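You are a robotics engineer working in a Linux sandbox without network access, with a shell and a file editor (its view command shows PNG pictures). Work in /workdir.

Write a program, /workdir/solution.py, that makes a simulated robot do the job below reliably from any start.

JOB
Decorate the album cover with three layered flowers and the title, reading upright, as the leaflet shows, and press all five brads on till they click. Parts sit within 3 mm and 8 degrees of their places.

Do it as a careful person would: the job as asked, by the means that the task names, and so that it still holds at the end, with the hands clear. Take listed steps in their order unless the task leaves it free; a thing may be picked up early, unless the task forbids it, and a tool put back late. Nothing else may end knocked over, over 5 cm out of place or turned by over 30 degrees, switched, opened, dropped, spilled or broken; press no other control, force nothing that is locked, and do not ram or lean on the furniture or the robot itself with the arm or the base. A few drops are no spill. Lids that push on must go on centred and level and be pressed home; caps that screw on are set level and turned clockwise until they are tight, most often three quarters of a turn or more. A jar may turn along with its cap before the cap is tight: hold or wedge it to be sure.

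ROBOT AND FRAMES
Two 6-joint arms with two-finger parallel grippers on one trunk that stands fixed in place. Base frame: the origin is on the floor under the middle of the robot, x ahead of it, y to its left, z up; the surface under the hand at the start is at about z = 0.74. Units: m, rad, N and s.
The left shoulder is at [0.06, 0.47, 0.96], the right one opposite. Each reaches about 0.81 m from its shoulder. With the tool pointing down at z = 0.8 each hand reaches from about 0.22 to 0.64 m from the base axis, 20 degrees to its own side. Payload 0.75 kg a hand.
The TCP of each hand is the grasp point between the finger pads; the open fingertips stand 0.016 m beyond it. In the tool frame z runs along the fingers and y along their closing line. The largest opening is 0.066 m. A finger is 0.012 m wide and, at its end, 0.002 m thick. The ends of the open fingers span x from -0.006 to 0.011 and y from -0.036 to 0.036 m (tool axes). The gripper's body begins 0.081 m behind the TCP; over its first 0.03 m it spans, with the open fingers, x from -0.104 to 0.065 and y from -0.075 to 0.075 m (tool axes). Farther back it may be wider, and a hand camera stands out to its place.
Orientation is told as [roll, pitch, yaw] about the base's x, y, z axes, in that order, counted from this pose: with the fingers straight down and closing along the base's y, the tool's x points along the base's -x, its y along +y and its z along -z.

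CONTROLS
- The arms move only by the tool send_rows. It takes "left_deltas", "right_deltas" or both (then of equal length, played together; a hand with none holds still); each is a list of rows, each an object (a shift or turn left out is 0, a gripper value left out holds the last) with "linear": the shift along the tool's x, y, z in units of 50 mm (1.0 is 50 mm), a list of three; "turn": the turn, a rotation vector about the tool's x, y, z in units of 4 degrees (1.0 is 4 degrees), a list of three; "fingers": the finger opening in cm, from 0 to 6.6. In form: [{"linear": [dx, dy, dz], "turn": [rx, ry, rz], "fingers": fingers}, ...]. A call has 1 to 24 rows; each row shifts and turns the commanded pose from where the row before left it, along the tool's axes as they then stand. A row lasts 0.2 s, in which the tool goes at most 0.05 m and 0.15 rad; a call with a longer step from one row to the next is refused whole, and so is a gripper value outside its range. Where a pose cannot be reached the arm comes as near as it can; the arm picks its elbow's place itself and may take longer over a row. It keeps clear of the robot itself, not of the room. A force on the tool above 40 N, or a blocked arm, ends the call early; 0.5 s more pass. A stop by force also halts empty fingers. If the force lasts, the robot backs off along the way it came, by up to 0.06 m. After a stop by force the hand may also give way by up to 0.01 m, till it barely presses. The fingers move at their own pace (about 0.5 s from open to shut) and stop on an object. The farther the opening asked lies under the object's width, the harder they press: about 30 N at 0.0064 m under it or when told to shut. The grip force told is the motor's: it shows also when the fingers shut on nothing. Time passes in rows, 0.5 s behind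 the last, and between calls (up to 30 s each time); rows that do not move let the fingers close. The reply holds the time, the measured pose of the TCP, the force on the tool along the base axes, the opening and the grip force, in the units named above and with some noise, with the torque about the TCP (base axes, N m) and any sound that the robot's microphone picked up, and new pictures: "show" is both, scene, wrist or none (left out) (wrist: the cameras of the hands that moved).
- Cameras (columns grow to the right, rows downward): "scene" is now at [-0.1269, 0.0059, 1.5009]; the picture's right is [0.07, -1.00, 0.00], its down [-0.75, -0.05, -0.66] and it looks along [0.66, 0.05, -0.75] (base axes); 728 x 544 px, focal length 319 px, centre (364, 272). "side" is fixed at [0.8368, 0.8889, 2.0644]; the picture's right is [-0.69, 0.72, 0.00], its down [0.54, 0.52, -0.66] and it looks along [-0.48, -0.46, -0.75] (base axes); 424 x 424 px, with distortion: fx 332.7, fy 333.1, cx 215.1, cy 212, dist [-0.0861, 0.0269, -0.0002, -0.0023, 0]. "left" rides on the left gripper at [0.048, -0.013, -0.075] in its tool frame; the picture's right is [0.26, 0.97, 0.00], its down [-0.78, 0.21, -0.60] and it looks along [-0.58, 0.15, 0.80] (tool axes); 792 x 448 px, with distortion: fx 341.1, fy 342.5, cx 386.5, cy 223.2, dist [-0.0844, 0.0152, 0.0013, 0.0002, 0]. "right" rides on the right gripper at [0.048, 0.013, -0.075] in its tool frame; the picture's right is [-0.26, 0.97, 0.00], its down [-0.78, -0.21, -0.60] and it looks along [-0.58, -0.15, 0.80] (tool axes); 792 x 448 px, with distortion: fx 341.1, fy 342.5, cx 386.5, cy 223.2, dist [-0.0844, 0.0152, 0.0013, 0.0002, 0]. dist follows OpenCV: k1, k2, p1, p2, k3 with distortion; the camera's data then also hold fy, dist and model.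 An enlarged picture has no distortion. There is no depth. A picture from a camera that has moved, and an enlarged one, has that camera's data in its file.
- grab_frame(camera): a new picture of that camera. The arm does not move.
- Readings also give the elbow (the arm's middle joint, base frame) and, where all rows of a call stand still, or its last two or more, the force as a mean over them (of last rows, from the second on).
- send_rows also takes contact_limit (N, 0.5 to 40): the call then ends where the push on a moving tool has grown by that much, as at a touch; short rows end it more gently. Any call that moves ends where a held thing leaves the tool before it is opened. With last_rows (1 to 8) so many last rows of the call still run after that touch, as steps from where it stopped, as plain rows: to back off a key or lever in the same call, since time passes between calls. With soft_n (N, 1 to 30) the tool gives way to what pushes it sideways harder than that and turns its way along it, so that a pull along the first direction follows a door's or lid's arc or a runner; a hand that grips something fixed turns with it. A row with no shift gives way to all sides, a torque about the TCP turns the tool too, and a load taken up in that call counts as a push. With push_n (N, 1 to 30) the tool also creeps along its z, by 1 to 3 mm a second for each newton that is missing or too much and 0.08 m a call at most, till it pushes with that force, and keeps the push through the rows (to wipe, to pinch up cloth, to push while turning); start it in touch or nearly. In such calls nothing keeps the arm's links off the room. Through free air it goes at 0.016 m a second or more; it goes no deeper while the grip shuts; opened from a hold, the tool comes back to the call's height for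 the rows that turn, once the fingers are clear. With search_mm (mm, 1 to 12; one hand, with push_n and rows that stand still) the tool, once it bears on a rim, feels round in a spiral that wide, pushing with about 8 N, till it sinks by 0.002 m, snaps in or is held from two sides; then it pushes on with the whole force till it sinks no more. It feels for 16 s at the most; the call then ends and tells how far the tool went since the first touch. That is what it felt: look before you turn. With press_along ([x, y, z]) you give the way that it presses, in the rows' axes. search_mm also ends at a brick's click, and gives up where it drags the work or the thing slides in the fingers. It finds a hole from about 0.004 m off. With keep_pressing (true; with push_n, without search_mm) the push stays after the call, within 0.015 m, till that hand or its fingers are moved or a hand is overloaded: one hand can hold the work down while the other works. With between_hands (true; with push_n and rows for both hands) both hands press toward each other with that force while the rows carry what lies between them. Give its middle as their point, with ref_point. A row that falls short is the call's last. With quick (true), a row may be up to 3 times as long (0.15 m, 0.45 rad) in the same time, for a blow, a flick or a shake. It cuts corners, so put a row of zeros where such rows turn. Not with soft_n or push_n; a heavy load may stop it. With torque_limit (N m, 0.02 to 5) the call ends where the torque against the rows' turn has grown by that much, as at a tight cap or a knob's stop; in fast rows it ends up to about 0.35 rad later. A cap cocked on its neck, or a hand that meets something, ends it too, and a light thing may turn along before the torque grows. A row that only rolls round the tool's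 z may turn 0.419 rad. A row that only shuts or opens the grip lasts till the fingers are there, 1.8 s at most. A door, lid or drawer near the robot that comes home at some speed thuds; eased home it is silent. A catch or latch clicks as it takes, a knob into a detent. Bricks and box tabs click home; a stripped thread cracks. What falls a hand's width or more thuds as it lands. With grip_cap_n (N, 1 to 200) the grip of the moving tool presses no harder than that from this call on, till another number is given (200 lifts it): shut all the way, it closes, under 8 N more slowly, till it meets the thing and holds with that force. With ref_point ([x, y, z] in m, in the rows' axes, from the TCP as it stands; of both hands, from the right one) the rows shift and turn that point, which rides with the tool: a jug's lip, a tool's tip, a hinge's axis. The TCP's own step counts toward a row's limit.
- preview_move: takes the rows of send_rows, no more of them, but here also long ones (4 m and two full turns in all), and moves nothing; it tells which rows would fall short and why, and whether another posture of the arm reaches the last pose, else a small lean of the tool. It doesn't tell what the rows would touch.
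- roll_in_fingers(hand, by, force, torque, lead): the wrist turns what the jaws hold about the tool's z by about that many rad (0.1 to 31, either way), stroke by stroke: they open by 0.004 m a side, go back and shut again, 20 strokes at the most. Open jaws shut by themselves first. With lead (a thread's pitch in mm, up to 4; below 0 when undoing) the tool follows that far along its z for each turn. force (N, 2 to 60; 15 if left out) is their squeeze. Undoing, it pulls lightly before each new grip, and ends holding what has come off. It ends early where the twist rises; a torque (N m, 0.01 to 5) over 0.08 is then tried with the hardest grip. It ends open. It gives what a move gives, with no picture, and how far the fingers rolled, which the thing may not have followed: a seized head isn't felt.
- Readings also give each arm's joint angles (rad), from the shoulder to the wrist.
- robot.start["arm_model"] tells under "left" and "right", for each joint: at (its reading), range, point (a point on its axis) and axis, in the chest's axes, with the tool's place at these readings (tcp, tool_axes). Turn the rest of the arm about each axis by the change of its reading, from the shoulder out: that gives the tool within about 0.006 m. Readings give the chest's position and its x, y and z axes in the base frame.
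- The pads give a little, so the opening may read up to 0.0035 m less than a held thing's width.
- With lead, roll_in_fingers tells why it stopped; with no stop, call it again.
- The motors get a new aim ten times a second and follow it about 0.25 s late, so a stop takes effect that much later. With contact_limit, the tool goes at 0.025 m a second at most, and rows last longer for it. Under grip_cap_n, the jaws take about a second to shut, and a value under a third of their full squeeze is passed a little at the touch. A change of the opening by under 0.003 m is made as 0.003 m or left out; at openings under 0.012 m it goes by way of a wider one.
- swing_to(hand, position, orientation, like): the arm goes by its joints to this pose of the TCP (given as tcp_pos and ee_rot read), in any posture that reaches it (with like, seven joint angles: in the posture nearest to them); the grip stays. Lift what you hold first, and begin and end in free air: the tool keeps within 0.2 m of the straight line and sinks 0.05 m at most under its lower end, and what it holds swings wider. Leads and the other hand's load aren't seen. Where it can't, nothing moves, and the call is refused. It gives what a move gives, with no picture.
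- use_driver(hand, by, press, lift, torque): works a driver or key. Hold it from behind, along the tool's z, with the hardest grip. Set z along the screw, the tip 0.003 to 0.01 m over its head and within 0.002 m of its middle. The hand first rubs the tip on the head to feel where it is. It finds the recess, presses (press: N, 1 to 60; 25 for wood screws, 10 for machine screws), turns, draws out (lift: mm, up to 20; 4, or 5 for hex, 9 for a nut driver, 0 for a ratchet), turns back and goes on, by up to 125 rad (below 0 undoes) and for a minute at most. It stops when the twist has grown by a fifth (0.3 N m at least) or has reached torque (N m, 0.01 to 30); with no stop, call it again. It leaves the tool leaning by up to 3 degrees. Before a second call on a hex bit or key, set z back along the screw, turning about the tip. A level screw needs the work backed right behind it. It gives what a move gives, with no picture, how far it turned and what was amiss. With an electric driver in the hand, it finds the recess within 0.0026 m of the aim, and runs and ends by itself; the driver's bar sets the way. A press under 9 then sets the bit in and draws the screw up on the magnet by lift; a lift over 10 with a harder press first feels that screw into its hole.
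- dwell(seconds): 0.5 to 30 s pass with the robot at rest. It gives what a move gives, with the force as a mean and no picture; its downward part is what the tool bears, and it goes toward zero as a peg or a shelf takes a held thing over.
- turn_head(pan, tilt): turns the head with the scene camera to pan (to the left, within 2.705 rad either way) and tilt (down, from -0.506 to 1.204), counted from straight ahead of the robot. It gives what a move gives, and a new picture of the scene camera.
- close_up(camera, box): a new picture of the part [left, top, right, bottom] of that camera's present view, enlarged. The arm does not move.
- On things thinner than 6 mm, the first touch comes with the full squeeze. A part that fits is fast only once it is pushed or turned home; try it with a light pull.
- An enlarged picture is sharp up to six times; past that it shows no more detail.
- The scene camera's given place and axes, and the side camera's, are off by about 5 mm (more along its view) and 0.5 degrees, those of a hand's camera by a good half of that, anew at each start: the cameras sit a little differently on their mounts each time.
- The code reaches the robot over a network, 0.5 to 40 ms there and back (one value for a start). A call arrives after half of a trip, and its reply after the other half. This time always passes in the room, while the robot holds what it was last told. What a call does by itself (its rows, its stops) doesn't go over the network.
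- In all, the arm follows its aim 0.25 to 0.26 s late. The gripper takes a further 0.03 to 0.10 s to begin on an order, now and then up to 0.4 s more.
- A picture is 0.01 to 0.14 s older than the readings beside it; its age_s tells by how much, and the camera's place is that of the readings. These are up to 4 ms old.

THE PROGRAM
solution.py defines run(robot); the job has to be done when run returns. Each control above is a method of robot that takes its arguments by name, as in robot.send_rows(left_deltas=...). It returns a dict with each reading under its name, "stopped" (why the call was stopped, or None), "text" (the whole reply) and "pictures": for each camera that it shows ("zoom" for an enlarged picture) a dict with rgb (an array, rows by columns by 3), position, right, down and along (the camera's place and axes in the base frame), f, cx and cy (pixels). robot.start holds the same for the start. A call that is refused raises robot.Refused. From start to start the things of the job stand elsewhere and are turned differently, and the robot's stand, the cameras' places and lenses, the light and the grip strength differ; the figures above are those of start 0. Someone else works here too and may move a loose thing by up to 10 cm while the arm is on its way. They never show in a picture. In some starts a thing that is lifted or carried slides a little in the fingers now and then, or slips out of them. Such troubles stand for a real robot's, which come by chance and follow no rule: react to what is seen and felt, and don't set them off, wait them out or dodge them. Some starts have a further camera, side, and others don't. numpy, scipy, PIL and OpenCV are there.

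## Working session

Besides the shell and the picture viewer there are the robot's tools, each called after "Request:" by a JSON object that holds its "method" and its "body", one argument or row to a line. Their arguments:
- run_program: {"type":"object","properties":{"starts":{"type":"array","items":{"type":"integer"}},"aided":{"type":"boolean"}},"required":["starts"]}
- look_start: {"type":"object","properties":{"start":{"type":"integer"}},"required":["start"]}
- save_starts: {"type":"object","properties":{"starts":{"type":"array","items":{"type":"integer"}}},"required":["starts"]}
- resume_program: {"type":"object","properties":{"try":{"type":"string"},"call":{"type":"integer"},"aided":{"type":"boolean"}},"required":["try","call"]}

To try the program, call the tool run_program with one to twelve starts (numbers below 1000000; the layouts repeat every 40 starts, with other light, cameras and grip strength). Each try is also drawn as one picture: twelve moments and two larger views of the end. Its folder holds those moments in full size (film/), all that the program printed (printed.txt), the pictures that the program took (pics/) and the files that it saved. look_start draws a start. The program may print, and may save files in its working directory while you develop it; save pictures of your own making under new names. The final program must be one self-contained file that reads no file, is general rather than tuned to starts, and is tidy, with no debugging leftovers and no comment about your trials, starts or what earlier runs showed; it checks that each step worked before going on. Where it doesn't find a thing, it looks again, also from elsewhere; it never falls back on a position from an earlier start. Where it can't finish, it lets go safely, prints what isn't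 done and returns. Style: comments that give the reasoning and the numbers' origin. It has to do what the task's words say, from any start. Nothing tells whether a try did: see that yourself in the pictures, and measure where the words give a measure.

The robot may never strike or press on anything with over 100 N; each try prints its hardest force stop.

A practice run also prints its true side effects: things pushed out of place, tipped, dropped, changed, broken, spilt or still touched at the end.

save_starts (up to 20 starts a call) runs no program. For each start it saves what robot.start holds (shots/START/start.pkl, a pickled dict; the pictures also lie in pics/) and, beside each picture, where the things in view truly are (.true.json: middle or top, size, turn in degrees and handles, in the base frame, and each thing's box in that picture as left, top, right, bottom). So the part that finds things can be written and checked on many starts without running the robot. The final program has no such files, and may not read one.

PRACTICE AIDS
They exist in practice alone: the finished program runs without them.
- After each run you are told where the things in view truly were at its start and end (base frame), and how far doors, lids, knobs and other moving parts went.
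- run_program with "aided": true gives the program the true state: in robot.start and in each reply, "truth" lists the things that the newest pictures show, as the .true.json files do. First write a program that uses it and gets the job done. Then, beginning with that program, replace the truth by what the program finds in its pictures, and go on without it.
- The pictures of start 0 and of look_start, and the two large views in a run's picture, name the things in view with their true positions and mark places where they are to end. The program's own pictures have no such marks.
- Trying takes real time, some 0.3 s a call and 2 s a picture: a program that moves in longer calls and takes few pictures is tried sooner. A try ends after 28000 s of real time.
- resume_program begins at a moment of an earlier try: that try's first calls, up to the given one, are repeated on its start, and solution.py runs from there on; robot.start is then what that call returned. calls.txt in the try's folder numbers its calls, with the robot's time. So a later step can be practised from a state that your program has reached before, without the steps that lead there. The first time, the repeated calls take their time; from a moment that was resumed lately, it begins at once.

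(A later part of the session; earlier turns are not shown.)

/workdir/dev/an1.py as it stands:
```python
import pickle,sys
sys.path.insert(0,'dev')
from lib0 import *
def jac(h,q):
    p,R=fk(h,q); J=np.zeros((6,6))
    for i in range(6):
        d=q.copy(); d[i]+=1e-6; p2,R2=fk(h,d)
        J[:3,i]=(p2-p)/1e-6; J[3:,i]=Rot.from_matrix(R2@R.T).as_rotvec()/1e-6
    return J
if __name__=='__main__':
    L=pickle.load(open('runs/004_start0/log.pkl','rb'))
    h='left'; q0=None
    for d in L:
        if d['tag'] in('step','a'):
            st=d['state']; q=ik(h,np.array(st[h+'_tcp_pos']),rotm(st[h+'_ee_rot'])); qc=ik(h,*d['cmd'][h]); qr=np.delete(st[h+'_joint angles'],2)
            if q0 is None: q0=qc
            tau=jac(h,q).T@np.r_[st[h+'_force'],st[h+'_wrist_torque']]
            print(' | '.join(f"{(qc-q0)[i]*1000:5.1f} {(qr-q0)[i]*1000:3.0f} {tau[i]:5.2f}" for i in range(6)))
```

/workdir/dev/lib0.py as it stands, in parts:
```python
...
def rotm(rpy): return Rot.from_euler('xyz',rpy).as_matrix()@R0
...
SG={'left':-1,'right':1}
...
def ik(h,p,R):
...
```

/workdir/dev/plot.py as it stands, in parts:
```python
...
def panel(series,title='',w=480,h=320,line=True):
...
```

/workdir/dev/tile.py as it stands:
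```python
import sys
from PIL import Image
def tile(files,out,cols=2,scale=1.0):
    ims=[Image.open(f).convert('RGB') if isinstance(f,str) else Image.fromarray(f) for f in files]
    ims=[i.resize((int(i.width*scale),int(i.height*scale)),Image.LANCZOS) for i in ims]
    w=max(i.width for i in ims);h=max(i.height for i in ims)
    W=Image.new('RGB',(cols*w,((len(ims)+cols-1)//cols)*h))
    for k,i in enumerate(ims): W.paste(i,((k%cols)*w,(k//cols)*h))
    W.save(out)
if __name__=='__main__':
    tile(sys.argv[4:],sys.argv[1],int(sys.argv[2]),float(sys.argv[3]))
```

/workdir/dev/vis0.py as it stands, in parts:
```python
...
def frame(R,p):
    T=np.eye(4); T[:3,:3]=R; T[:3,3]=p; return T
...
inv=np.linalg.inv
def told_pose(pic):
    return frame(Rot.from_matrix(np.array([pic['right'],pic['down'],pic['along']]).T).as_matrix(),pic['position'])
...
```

```bash
cd /workdir; cat > dev/an12.py <<'EOF'
exec(open('dev/lib0.py').read()); exec(open('dev/vis0.py').read())
L=pickle.load(open('runs/009_start0/log.pkl','rb'))
def XX(pic,st,h): return inv(frame(rotm(st[h+'_ee_rot']),st[h+'_tcp_pos']))@told_pose(pic)
st0=pickle.load(open('shots/0/start.pkl','rb'))
for h in SG:
    X0=XX(st0['pictures'][h],st0,h); print(h,(X0[:3,3]*1000).round(2))
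    for d in L:
        if d['tag']=='cal' and h in d['pictures']:
            X=XX(d['pictures'][h],d['state'],h); print((X[:3,3]*1000).round(2),(Rot.from_matrix(X[:3,:3]@X0[:3,:3].T).as_rotvec()*1000).round(1),d['state'][h+'_ee_rot'])
for s in range(1,10):
    st=pickle.load(open(f'shots/{s}/start.pkl','rb')); print([(XX(st['pictures'][h],st,h)[:3,3]*1000).round(1) for h in SG])
EOF
python dev/an12.py
```

```text
left [ 50.45 -13.05 -74.68]
[ 46.84 -11.8  -75.74] [ 1.2 -1.  -0.7] [0.005, 0.555, 2.801]
[ 46.82 -11.76 -75.66] [-0.2 -2.1  0.1] [0.007, 0.562, 2.8]
[ 46.96 -11.89 -75.55] [ 0.6 -1.5  0.1] [-0.017, 0.534, 2.702]
[ 47.03 -11.77 -75.47] [ 0.6 -1.9  0.1] [-0.019, 0.508, 2.698]
[ 46.41 -12.61 -75.61] [ 0.  -2.1  0. ] [0.0, 0.533, 3.138]
[ 46.41 -12.62 -75.19] [ 1.7 -2.7 -0.8] [-0.017, 0.348, 3.134]
[ 46.46 -12.14 -75.69] [ 0.2 -1.6  1.2] [-0.014, 0.516, 2.875]
[ 46.61 -12.13 -75.48] [-1.  -1.2  0.8] [-0.004, 0.518, 2.875]
[ 46.36 -12.5  -75.44] [ 1.5 -2.4  0.9] [0.011, 0.354, 3.14]
[ 46.67 -12.72 -75.9 ] [-0.6 -2.2  1.1] [0.005, 0.519, 3.142]
[ 46.63 -11.89 -75.63] [ 1.1 -1.2 -0.5] [0.011, 0.525, 2.89]
[ 46.71 -11.78 -75.58] [ 1.  -1.7  0.2] [0.011, 0.527, 2.889]
[ 46.52 -11.96 -75.8 ] [ 0.8 -1.6 -0.7] [0.01, 0.525, 2.883]
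[ 46.73 -12.21 -75.52] [ 0.  -0.8  0.2] [0.007, 0.527, 2.885]
[ 46.9  -12.05 -75.45] [-0.4 -1.3  0.6] [0.009, 0.524, 2.889]
[ 47.33 -11.4  -75.32] [ 0.6 -2.5 -0.7] [0.0, 0.524, 2.536]
right [ 48.05  12.47 -75.05]
[ 48.1   12.7  -74.83] [-0.7 -2.3 -0.5] [-0.004, 0.557, -2.798]
[ 48.23  12.73 -74.96] [ 0.2 -2.5 -1.1] [0.023, 0.531, -2.786]
[ 48.07  12.83 -75.01] [-0.  -4.3 -0.6] [0.019, 0.505, -2.784]
[ 48.11  13.   -74.82] [ 0.9 -3.4 -0.4] [0.005, 0.503, -2.793]
[ 48.22  12.97 -75.02] [ 1.5 -1.4 -0.9] [0.006, 0.513, -3.138]
[ 48.71  13.33 -74.85] [ 0.3 -4.3 -0.1] [-0.009, 0.355, 3.142]
[ 48.35  12.85 -74.65] [-0.1 -3.1 -1. ] [-0.009, 0.519, -2.974]
[ 48.18  12.95 -75.03] [ 0.3 -3.  -1.1] [-0.01, 0.433, -2.883]
[ 48.15  12.77 -75.08] [-0.8 -2.6  0.1] [0.007, 0.492, -2.876]
[ 48.44  12.9  -75.26] [ 0.2 -1.7 -0.8] [0.002, -0.445, 0.782]
[ 48.27  12.56 -74.81] [-0.9 -1.2 -0.2] [0.007, -0.78, 0.784]
[ 48.23  12.73 -74.88] [ 0.  -1.8 -1. ] [0.004, -0.754, 0.782]
[ 47.83  12.81 -75.14] [ 0.7 -0.8 -0. ] [0.004, -0.756, 0.782]
[ 48.1   12.75 -74.84] [ 1.2 -1.5  0.2] [0.009, -0.761, 0.782]
[ 48.09  12.67 -74.71] [ 0.3 -0.  -1. ] [0.017, -0.77, 0.775]
[array([ 49.6, -14.1, -74.8]), array([ 48.,  13., -75.])]
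[array([ 49.5, -12.3, -74.8]), array([ 48.6,  12.5, -75.1])]
[array([ 48.2, -11.6, -74.6]), array([ 48.3,  13. , -75.2])]
[array([ 48. , -14.1, -74.6]), array([ 48.1,  12.7, -74.9])]
[array([ 49.9, -13.5, -74.6]), array([ 48.4,  12.4, -74.8])]
[array([ 49.3, -12.4, -74.8]), array([ 48.5,  13. , -74.8])]
[array([ 50. , -12.8, -74.7]), array([ 48.5,  12.8, -75. ])]
[array([ 50. , -13.7, -74.6]), array([ 48.3,  12.5, -75. ])]
[array([ 46.9, -13.7, -74.7]), array([ 48.2,  12.8, -75. ])]
```

```bash
cd /workdir; cat > dev/an13.py <<'EOF'
import pickle,sys
sys.path.insert(0,'dev')
from lib0 import *
from an1 import jac
from plot import panel
from tile import tile
S=[]
for run in('005','006','009'):
    L=pickle.load(open(f'runs/{run}_start0/log.pkl','rb'))
    for h in SG:
        A=[];prev=None
        for d in L:
            if h+'_force' not in d: continue
            q=ik(h,np.array(d[h+'_tcp_pos']),rotm(d[h+'_ee_rot'])); qc=ik(h,*d['cmd'][h])
            if q is None or qc is None: continue
            if prev is not None and np.abs(qc-prev[1]).max()>1e-6:
                tau=jac(h,q).T@np.r_[d.get(h+'_mean force',d[h+'_force']),d[h+'_wrist_torque']]
                A.append(np.r_[(qc-q)*1000,tau])
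            prev=q,qc
        if len(A)>8: S.append(np.array(A)); print(run,h,len(A))
tile([panel([(A[:,j],A[:,6+j]) for A in S],f'j{j}',500,360,line=False) for j in range(6)],'view/a.png',3)
EOF
python dev/an13.py
```

```text
Traceback (most recent call last):
  File "/workdir/dev/an13.py", line 9, in <module>
    L=pickle.load(open(f'runs/{run}_start0/log.pkl','rb'))
                  ~~~~^^^^^^^^^^^^^^^^^^^^^^^^^^^^^^^^^^^
FileNotFoundError: [Errno 2] No such file or directory: 'runs/005_start0/log.pkl'
```

View /workdir/view/a.png

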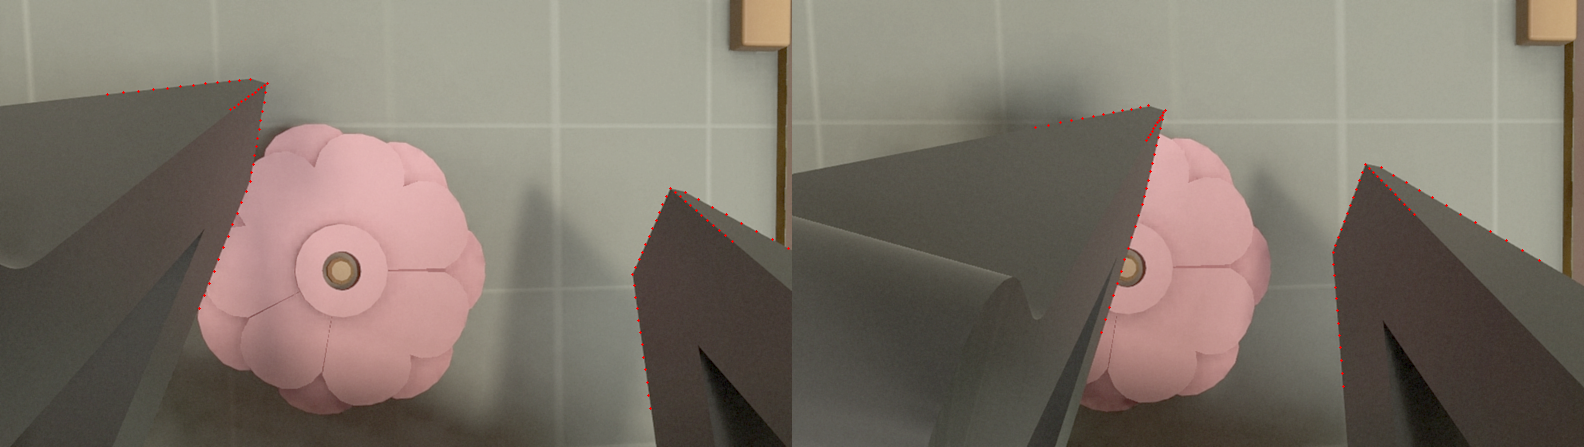

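```bash
cd /workdir; for d in runs/*; do echo $d; ls -la $d | tail -n +4 | awk '{printf "%s(%s) ",$9,$5}'; echo; done; sed -i "s/for run in('005','006','009'):/import os\nfor run in [r for r in ('004','006','007','008','009') if os.path.exists(f'runs\/{r}_start0\/log.pkl')]:/" dev/an13.py; python dev/an13.py
```

```text
runs/003_start0
calls.txt(154) cover.png(457789) film(4096) film.png(829227) leaf.png(490457) leaf1.png(423386) leaf2.png(430358) leaf3.png(428233) leaf4.png(427991) left.png(448312) pics(4096) printed.txt(22891) right.png(427942) solution.py(1294) 
runs/004_start0
calls.txt(2819) film(4096) film.png(1115451) log.pkl(76575899) pics(4096) printed.txt(7765) solution.py(5147) 
runs/005_start0
calls.txt(5210) film(4096) film.png(1048126) pics(4096) printed.txt(263) solution.py(4575) 
runs/006_start0
calls.txt(4814) film(4096) film.png(1043258) log.pkl(1078201) pics(4096) printed.txt(504) solution.py(5339) 
runs/007_start0
calls.txt(4491) film(4096) film.png(1099718) log.pkl(1008254) pics(4096) printed.txt(151) solution.py(4657) 
runs/008_start0
calls.txt(3127) film(4096) film.png(1025696) log.pkl(700031) pics(4096) printed.txt(151) solution.py(4675) 
runs/009_start0
calls.txt(1778) film(4096) film.png(1245341) log.pkl(58533990) pics(4096) printed.txt(1684) solution.py(11695) 
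004 left 62
006 left 190
007 left 212
008 left 146
009 left 13
009 right 17
```

View /workdir/view/a.png

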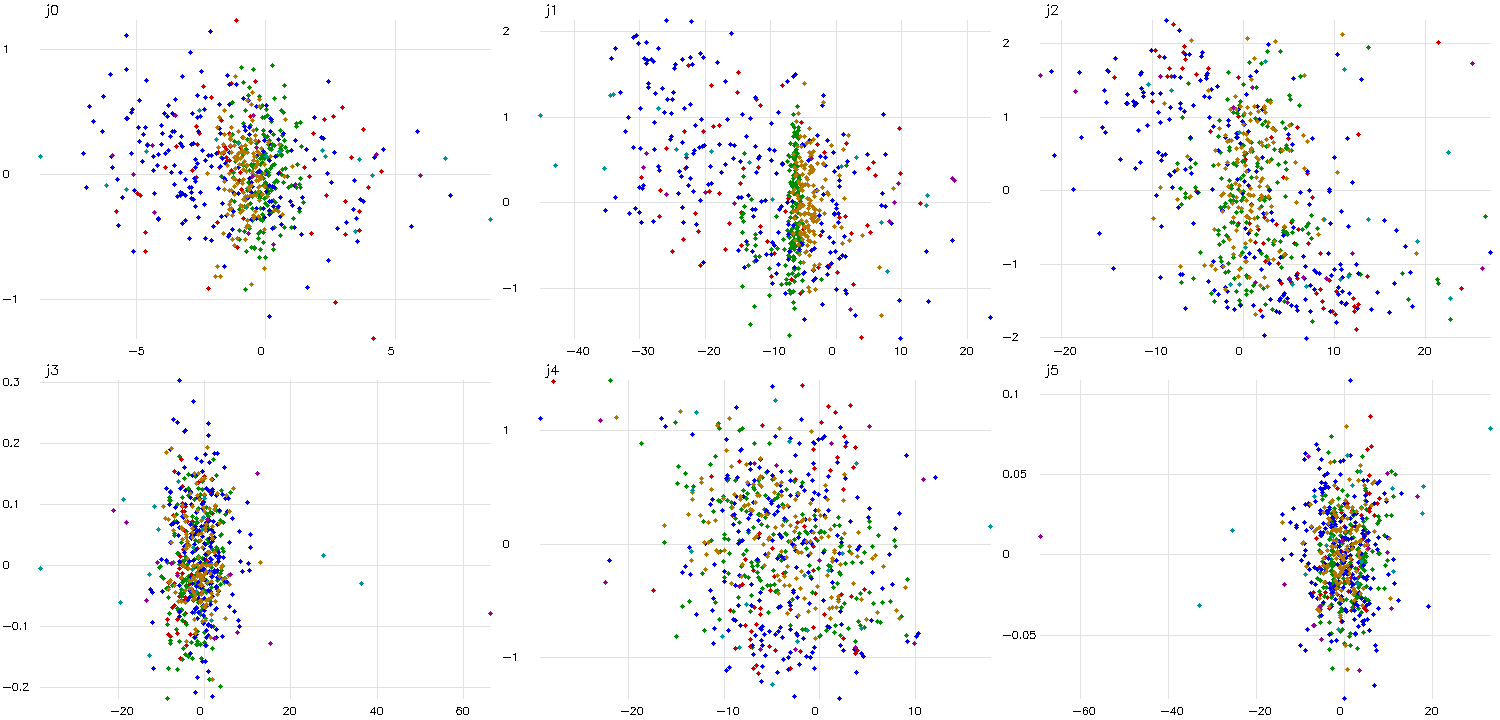

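```bash
cd /workdir; python dev/tile.py view/a.png 2 1.0 runs/003_start0/leaf.png runs/003_start0/leaf4.png; python - <<'EOF'
import json,glob
d=json.load(open(glob.glob('/workdir/shots/0/pics/*scene.true.json')[0]))
print(type(d)); 
for t in (d if isinstance(d,list) else d['things'])[:17]: print(t)
EOF
```

```text
<class 'dict'>
{'name': 'large paper rosette', 'centre': [0.545, 0.295, 0.772], 'size': [0.052, 0.049, 0.005], 'yaw': -90.0, 'tilt': 0, 'foot_top_z': [0.77, 0.775], 'box': [282, 253, 298, 265]}
{'name': 'large paper rosette', 'centre': [0.365, 0.295, 0.772], 'size': [0.052, 0.049, 0.005], 'yaw': -90.0, 'tilt': 0, 'foot_top_z': [0.77, 0.775], 'box': [266, 298, 285, 313]}
{'name': 'large paper rosette', 'centre': [0.455, 0.295, 0.772], 'size': [0.052, 0.049, 0.005], 'yaw': -90.0, 'tilt': 0, 'foot_top_z': [0.77, 0.775], 'box': [274, 274, 292, 288]}
{'name': 'medium paper rosette', 'centre': [0.365, 0.205, 0.772], 'size': [0.039, 0.037, 0.005], 'yaw': -90.0, 'tilt': 0, 'foot_top_z': [0.77, 0.775], 'box': [300, 302, 314, 313]}
{'name': 'medium paper rosette', 'centre': [0.455, 0.205, 0.772], 'size': [0.039, 0.037, 0.005], 'yaw': -90.0, 'tilt': 0, 'foot_top_z': [0.77, 0.775], 'box': [306, 277, 320, 287]}
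{'name': 'medium paper rosette', 'centre': [0.545, 0.205, 0.772], 'size': [0.039, 0.037, 0.005], 'yaw': -90.0, 'tilt': 0, 'foot_top_z': [0.77, 0.775], 'box': [312, 256, 325, 265]}
{'name': 'small paper rosette', 'centre': [0.455, -0.22, 0.772], 'size': [0.028, 0.026, 0.005], 'yaw': -90.0, 'tilt': 0, 'foot_top_z': [0.77, 0.775], 'box': [453, 287, 463, 295]}
{'name': 'small paper rosette', 'centre': [0.545, -0.22, 0.772], 'size': [0.028, 0.026, 0.005], 'yaw': -90.0, 'tilt': 0, 'foot_top_z': [0.77, 0.775], 'box': [450, 264, 460, 271]}
{'name': 'small paper rosette', 'centre': [0.365, -0.22, 0.772], 'size': [0.028, 0.026, 0.005], 'yaw': -90.0, 'tilt': 0, 'foot_top_z': [0.77, 0.775], 'box': [457, 313, 468, 322]}
{'name': 'title plate', 'centre': [0.35, 0.03, 0.77], 'size': [0.094, 0.032, 0.004], 'yaw': -90.0, 'tilt': 0, 'foot_top_z': [0.768, 0.772], 'box': [352, 310, 387, 323]}
{'name': 'copper brad', 'centre': [0.448, -0.151, 0.763], 'size': [0.014, 0.014, 0.01], 'yaw': 9.0, 'tilt': 0, 'foot_top_z': [0.758, 0.768]}
{'name': 'copper brad', 'centre': [0.649, -0.185, 0.745], 'size': [0.014, 0.014, 0.01], 'yaw': 51.0, 'tilt': 180, 'foot_top_z': [0.74, 0.75]}
{'name': 'copper brad', 'centre': [0.323, -0.156, 0.763], 'size': [0.014, 0.014, 0.01], 'yaw': -159.0, 'tilt': 0, 'foot_top_z': [0.758, 0.768]}
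{'name': 'copper brad', 'centre': [0.392, -0.179, 0.763], 'size': [0.014, 0.014, 0.01], 'yaw': 116.0, 'tilt': 0, 'foot_top_z': [0.758, 0.768]}
{'name': 'copper brad', 'centre': [0.577, -0.156, 0.763], 'size': [0.014, 0.014, 0.01], 'yaw': -54.0, 'tilt': 0, 'foot_top_z': [0.758, 0.768]}
{'name': 'cover project board', 'centre': [0.465, 0.03, 0.757], 'size': [0.69, 0.33, 0.034], 'yaw': -90.0, 'tilt': 0, 'foot_top_z': [0.74, 0.774], 'box': [242, 242, 501, 347]}
```

View /workdir/view/a.png

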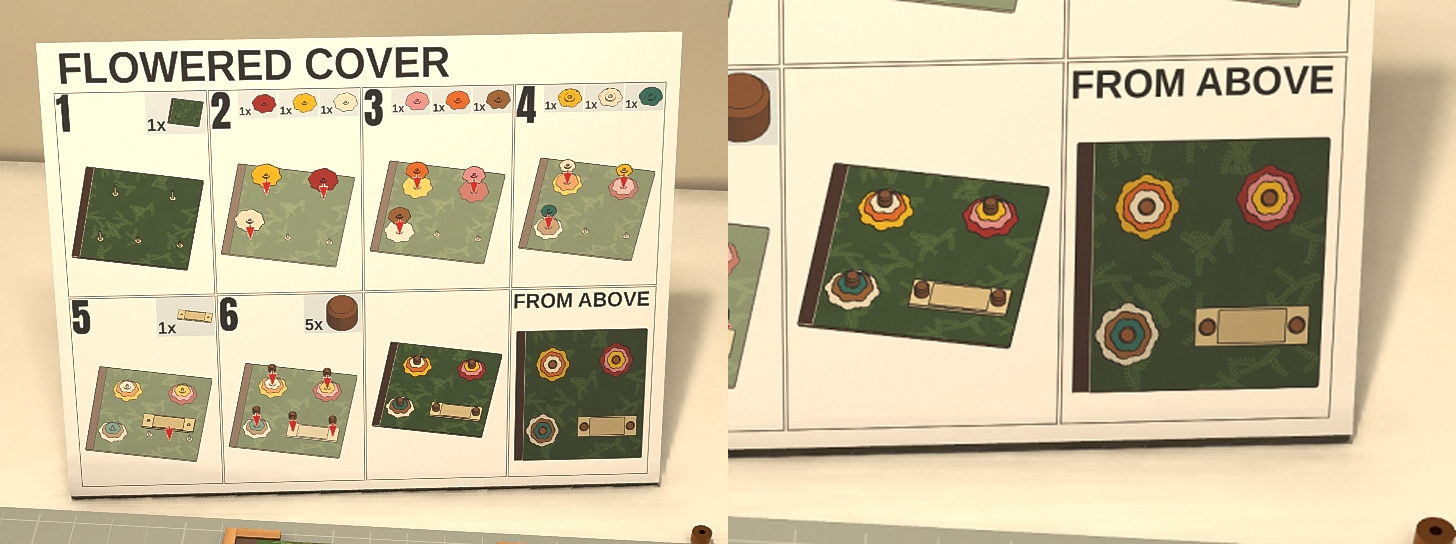

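```bash
cd /workdir; for r in 006 007 008; do echo == $r; sed -n '/^def run/,$p' runs/${r}_start0/solution.py; done; python dev/an6.py 2>&1 | tail -30
```

```text
== 006
def run(robot):
    b=Bot(robot); t0=time.time()
    B=np.array([0.465,0.03,0])
    b.joint('left',[0.3,0.4,0.95],ori(0,10))
    b.joint('right',[0.3,-0.4,0.95],ori(0,10))
    h='left'
    b.joint(h,B+[0.089,0.044,0.87],ori(-20,32))
    b.line(h,B+[0.089,0.044,0.85],hold=3)
    q0=ik(h,*b.cmd[h])
    print(robot.preview_move(left_deltas=[{'linear':[0.01,0,0]}])['text'])
    print(robot.preview_move(left_deltas=[{'linear':[1,0,0]}]*6)['text'])
    for k in range(20): b.rows(h,[fk(h,q0)],tag='zero')
    for k in range(20):
        q=q0.copy(); q[4]+=0.0005*(k%2); b.rows(h,[fk(h,q)],tag='tiny')
    for k in range(16):
        q=q0.copy(); q[4]-=0.03; b.rows(h,[fk(h,q),fk(h,q0)],tag='outback')
    seq=[-1]*8+[1]*14+[-1]*6
    for tag,kw,n in (('plain',{},1),('quick',{'quick':True},1),('contact',{'contact_limit':30},1),('soft',{'soft_n':30},1),('hold',{},6)):
        q=q0.copy()
        for d in seq:
            q[4]+=d*0.002; b.rows(h,[fk(h,q)]*n,tag=tag,**kw)
        print(tag,time.time()-t0,b.last['time_s'])
    q=q0.copy()
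    for d in seq:
        q[4]+=d*0.002; p,R=fk(h,q); b.cmd[h]=(p,R)
        try:
            b.last=robot.swing_to(hand=h,position=p.tolist(),orientation=Rot.from_matrix(R@R0.T).as_euler('xyz').tolist(),like=np.insert(q,2,0).tolist()); b.rec('swing',b.last)
        except robot.Refused as e: print(e)
    print(time.time()-t0,b.last['time_s'])
    b.save()
== 007
def run(robot):
    b=Bot(robot); t0=time.time()
    B=np.array([0.465,0.03,0])
    b.joint('left',[0.3,0.4,0.95],ori(0,10))
    b.joint('right',[0.3,-0.4,0.95],ori(0,10))
    h='left'
    b.joint(h,B+[0.07,0.05,0.87],ori(-20,32))
    b.line(h,B+[0.07,0.05,0.86],hold=3)
    q0=ik(h,*b.cmd[h]); rng=np.random.default_rng(0)
    amp=np.array([8,35,25,16,20,16])*1e-3
    for tag in ('direct','rebase1','rebase5'):
        for k in range(70):
            qm=ik(h,*b.pose(h)); d=rng.uniform(0,1,6)*amp*np.sign(q0-qm+rng.normal(size=6)*0.01)
            if k%10==9: d*=0
            n={'direct':[1],'rebase1':[0,1],'rebase5':np.linspace(0,1,6)}[tag]
            b.rows(h,[fk(h,qm+d*u) for u in n],tag=tag)
    b.save()
== 008
def run(robot):
    b=Bot(robot); t0=time.time()
    B=np.array([0.465,0.03,0])
    b.joint('left',[0.3,0.4,0.95],ori(0,10))
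    b.joint('right',[0.3,-0.4,0.95],ori(0,10))
    h='left'
    b.joint(h,B+[0.07,0.05,0.87],ori(-20,32))
    b.line(h,B+[0.07,0.05,0.86],hold=3)
    q0=ik(h,*b.cmd[h]); e=np.eye(6)[4]
    seq=([1]*2+[-1]*4+[1]*2)*2
    for n in (24,12,6,3):
        q=q0.copy()
        for d in seq:
            b.rows(h,[fk(h,q+e*d*0.006*k/n) for k in range(1,n+1)],tag=f'n{n}'); q=q+e*d*0.006
    for a,n in ((0.00002,16),(0.0002,16),(0.0005,16),(0.002,16),(0,0)):
        q=q0.copy()
        for d in seq:
            q=q+e*d*0.006
            b.rows(h,[fk(h,q+e*a*(k%2)) for k in range(n+1)],tag=f'wig{a}')
    b.save()
 [  0.8   0.4   0.4   3.4  -2.4  -2.    1.5  44.2]
 [  1.1   0.1  -0.5   0.   -0.5  -2.9   0.7  51.6]
 [  0.8   0.1  -1.9   3.1  -0.4   2.9   2.3  59.2]
 [  1.2  -0.2  -1.   -1.   -2.2  -0.9   1.4  66.9]
 [  0.6   0.1   0.4   0.7   0.7   0.2  -2.   76.4]
 [  2.1  -0.1   0.    1.3  -0.5  -1.6   0.6  86. ]
 [  1.2   0.1   0.2  -1.2  -0.5   0.8   0.2  95.4]
 [  2.1   1.    0.2   1.6  -3.5  -4.1   6.9 105.3]
 [  1.2  -0.1  -0.3  -0.5  -0.2   1.   -0.  114.7]
 [  2.2   0.9  -0.2  -0.3  -1.3   1.1   1.7 124.2]
 [  0.9  -0.5   0.    9.1  -0.8  -7.9   0.7 133.7]
 [  1.1   0.4  -0.4   1.8  -5.9  -5.3   6.4 151.4]
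 [  1.   -0.   -0.3  -0.3   0.1   1.   -0.2 168.8]
 [  1.8   0.3  -0.8  -0.4  -2.4  -2.5   3.2 186.4]
 [  0.8  -1.5  -0.   -1.2   0.2   1.1   0.  204. ]
 [  1.9   0.   -0.3  -0.5  -2.   -0.7   1.5 221.5]
 [  0.7   0.2   0.1  -0.1  -1.1   0.4   1.3 239. ]
 [  1.3   0.   -0.5   0.1  -1.6  -2.2   1.  256.5]]
0 0.75 3 0.16
1 0.64 0 0.17
2 0.63 2 0.18
3 0.51 4 0.23
4 2.47 5 0.18
5 0.93 2 0.18
6 1.88 4 0.17
7 0.8 2 0.16
8 0.62 4 0.2
9 0.94 0 0.17
[array([ 0.11932234, -0.01201872,  0.1453172 ,  0.02779954,  0.04289256,  0.03401507]), array([ 0.17846799, -0.10712241,  0.12152548,  0.04074318, -0.01139081,  0.12236653]), array([ 0.19636389, -0.06838663,  0.00200563,  0.02282576,  0.01238529,  0.0062698 ])]
[ 0.01644616  8.51976869  0.14137372 -0.31555726 -0.3070437   0.16087716]
```

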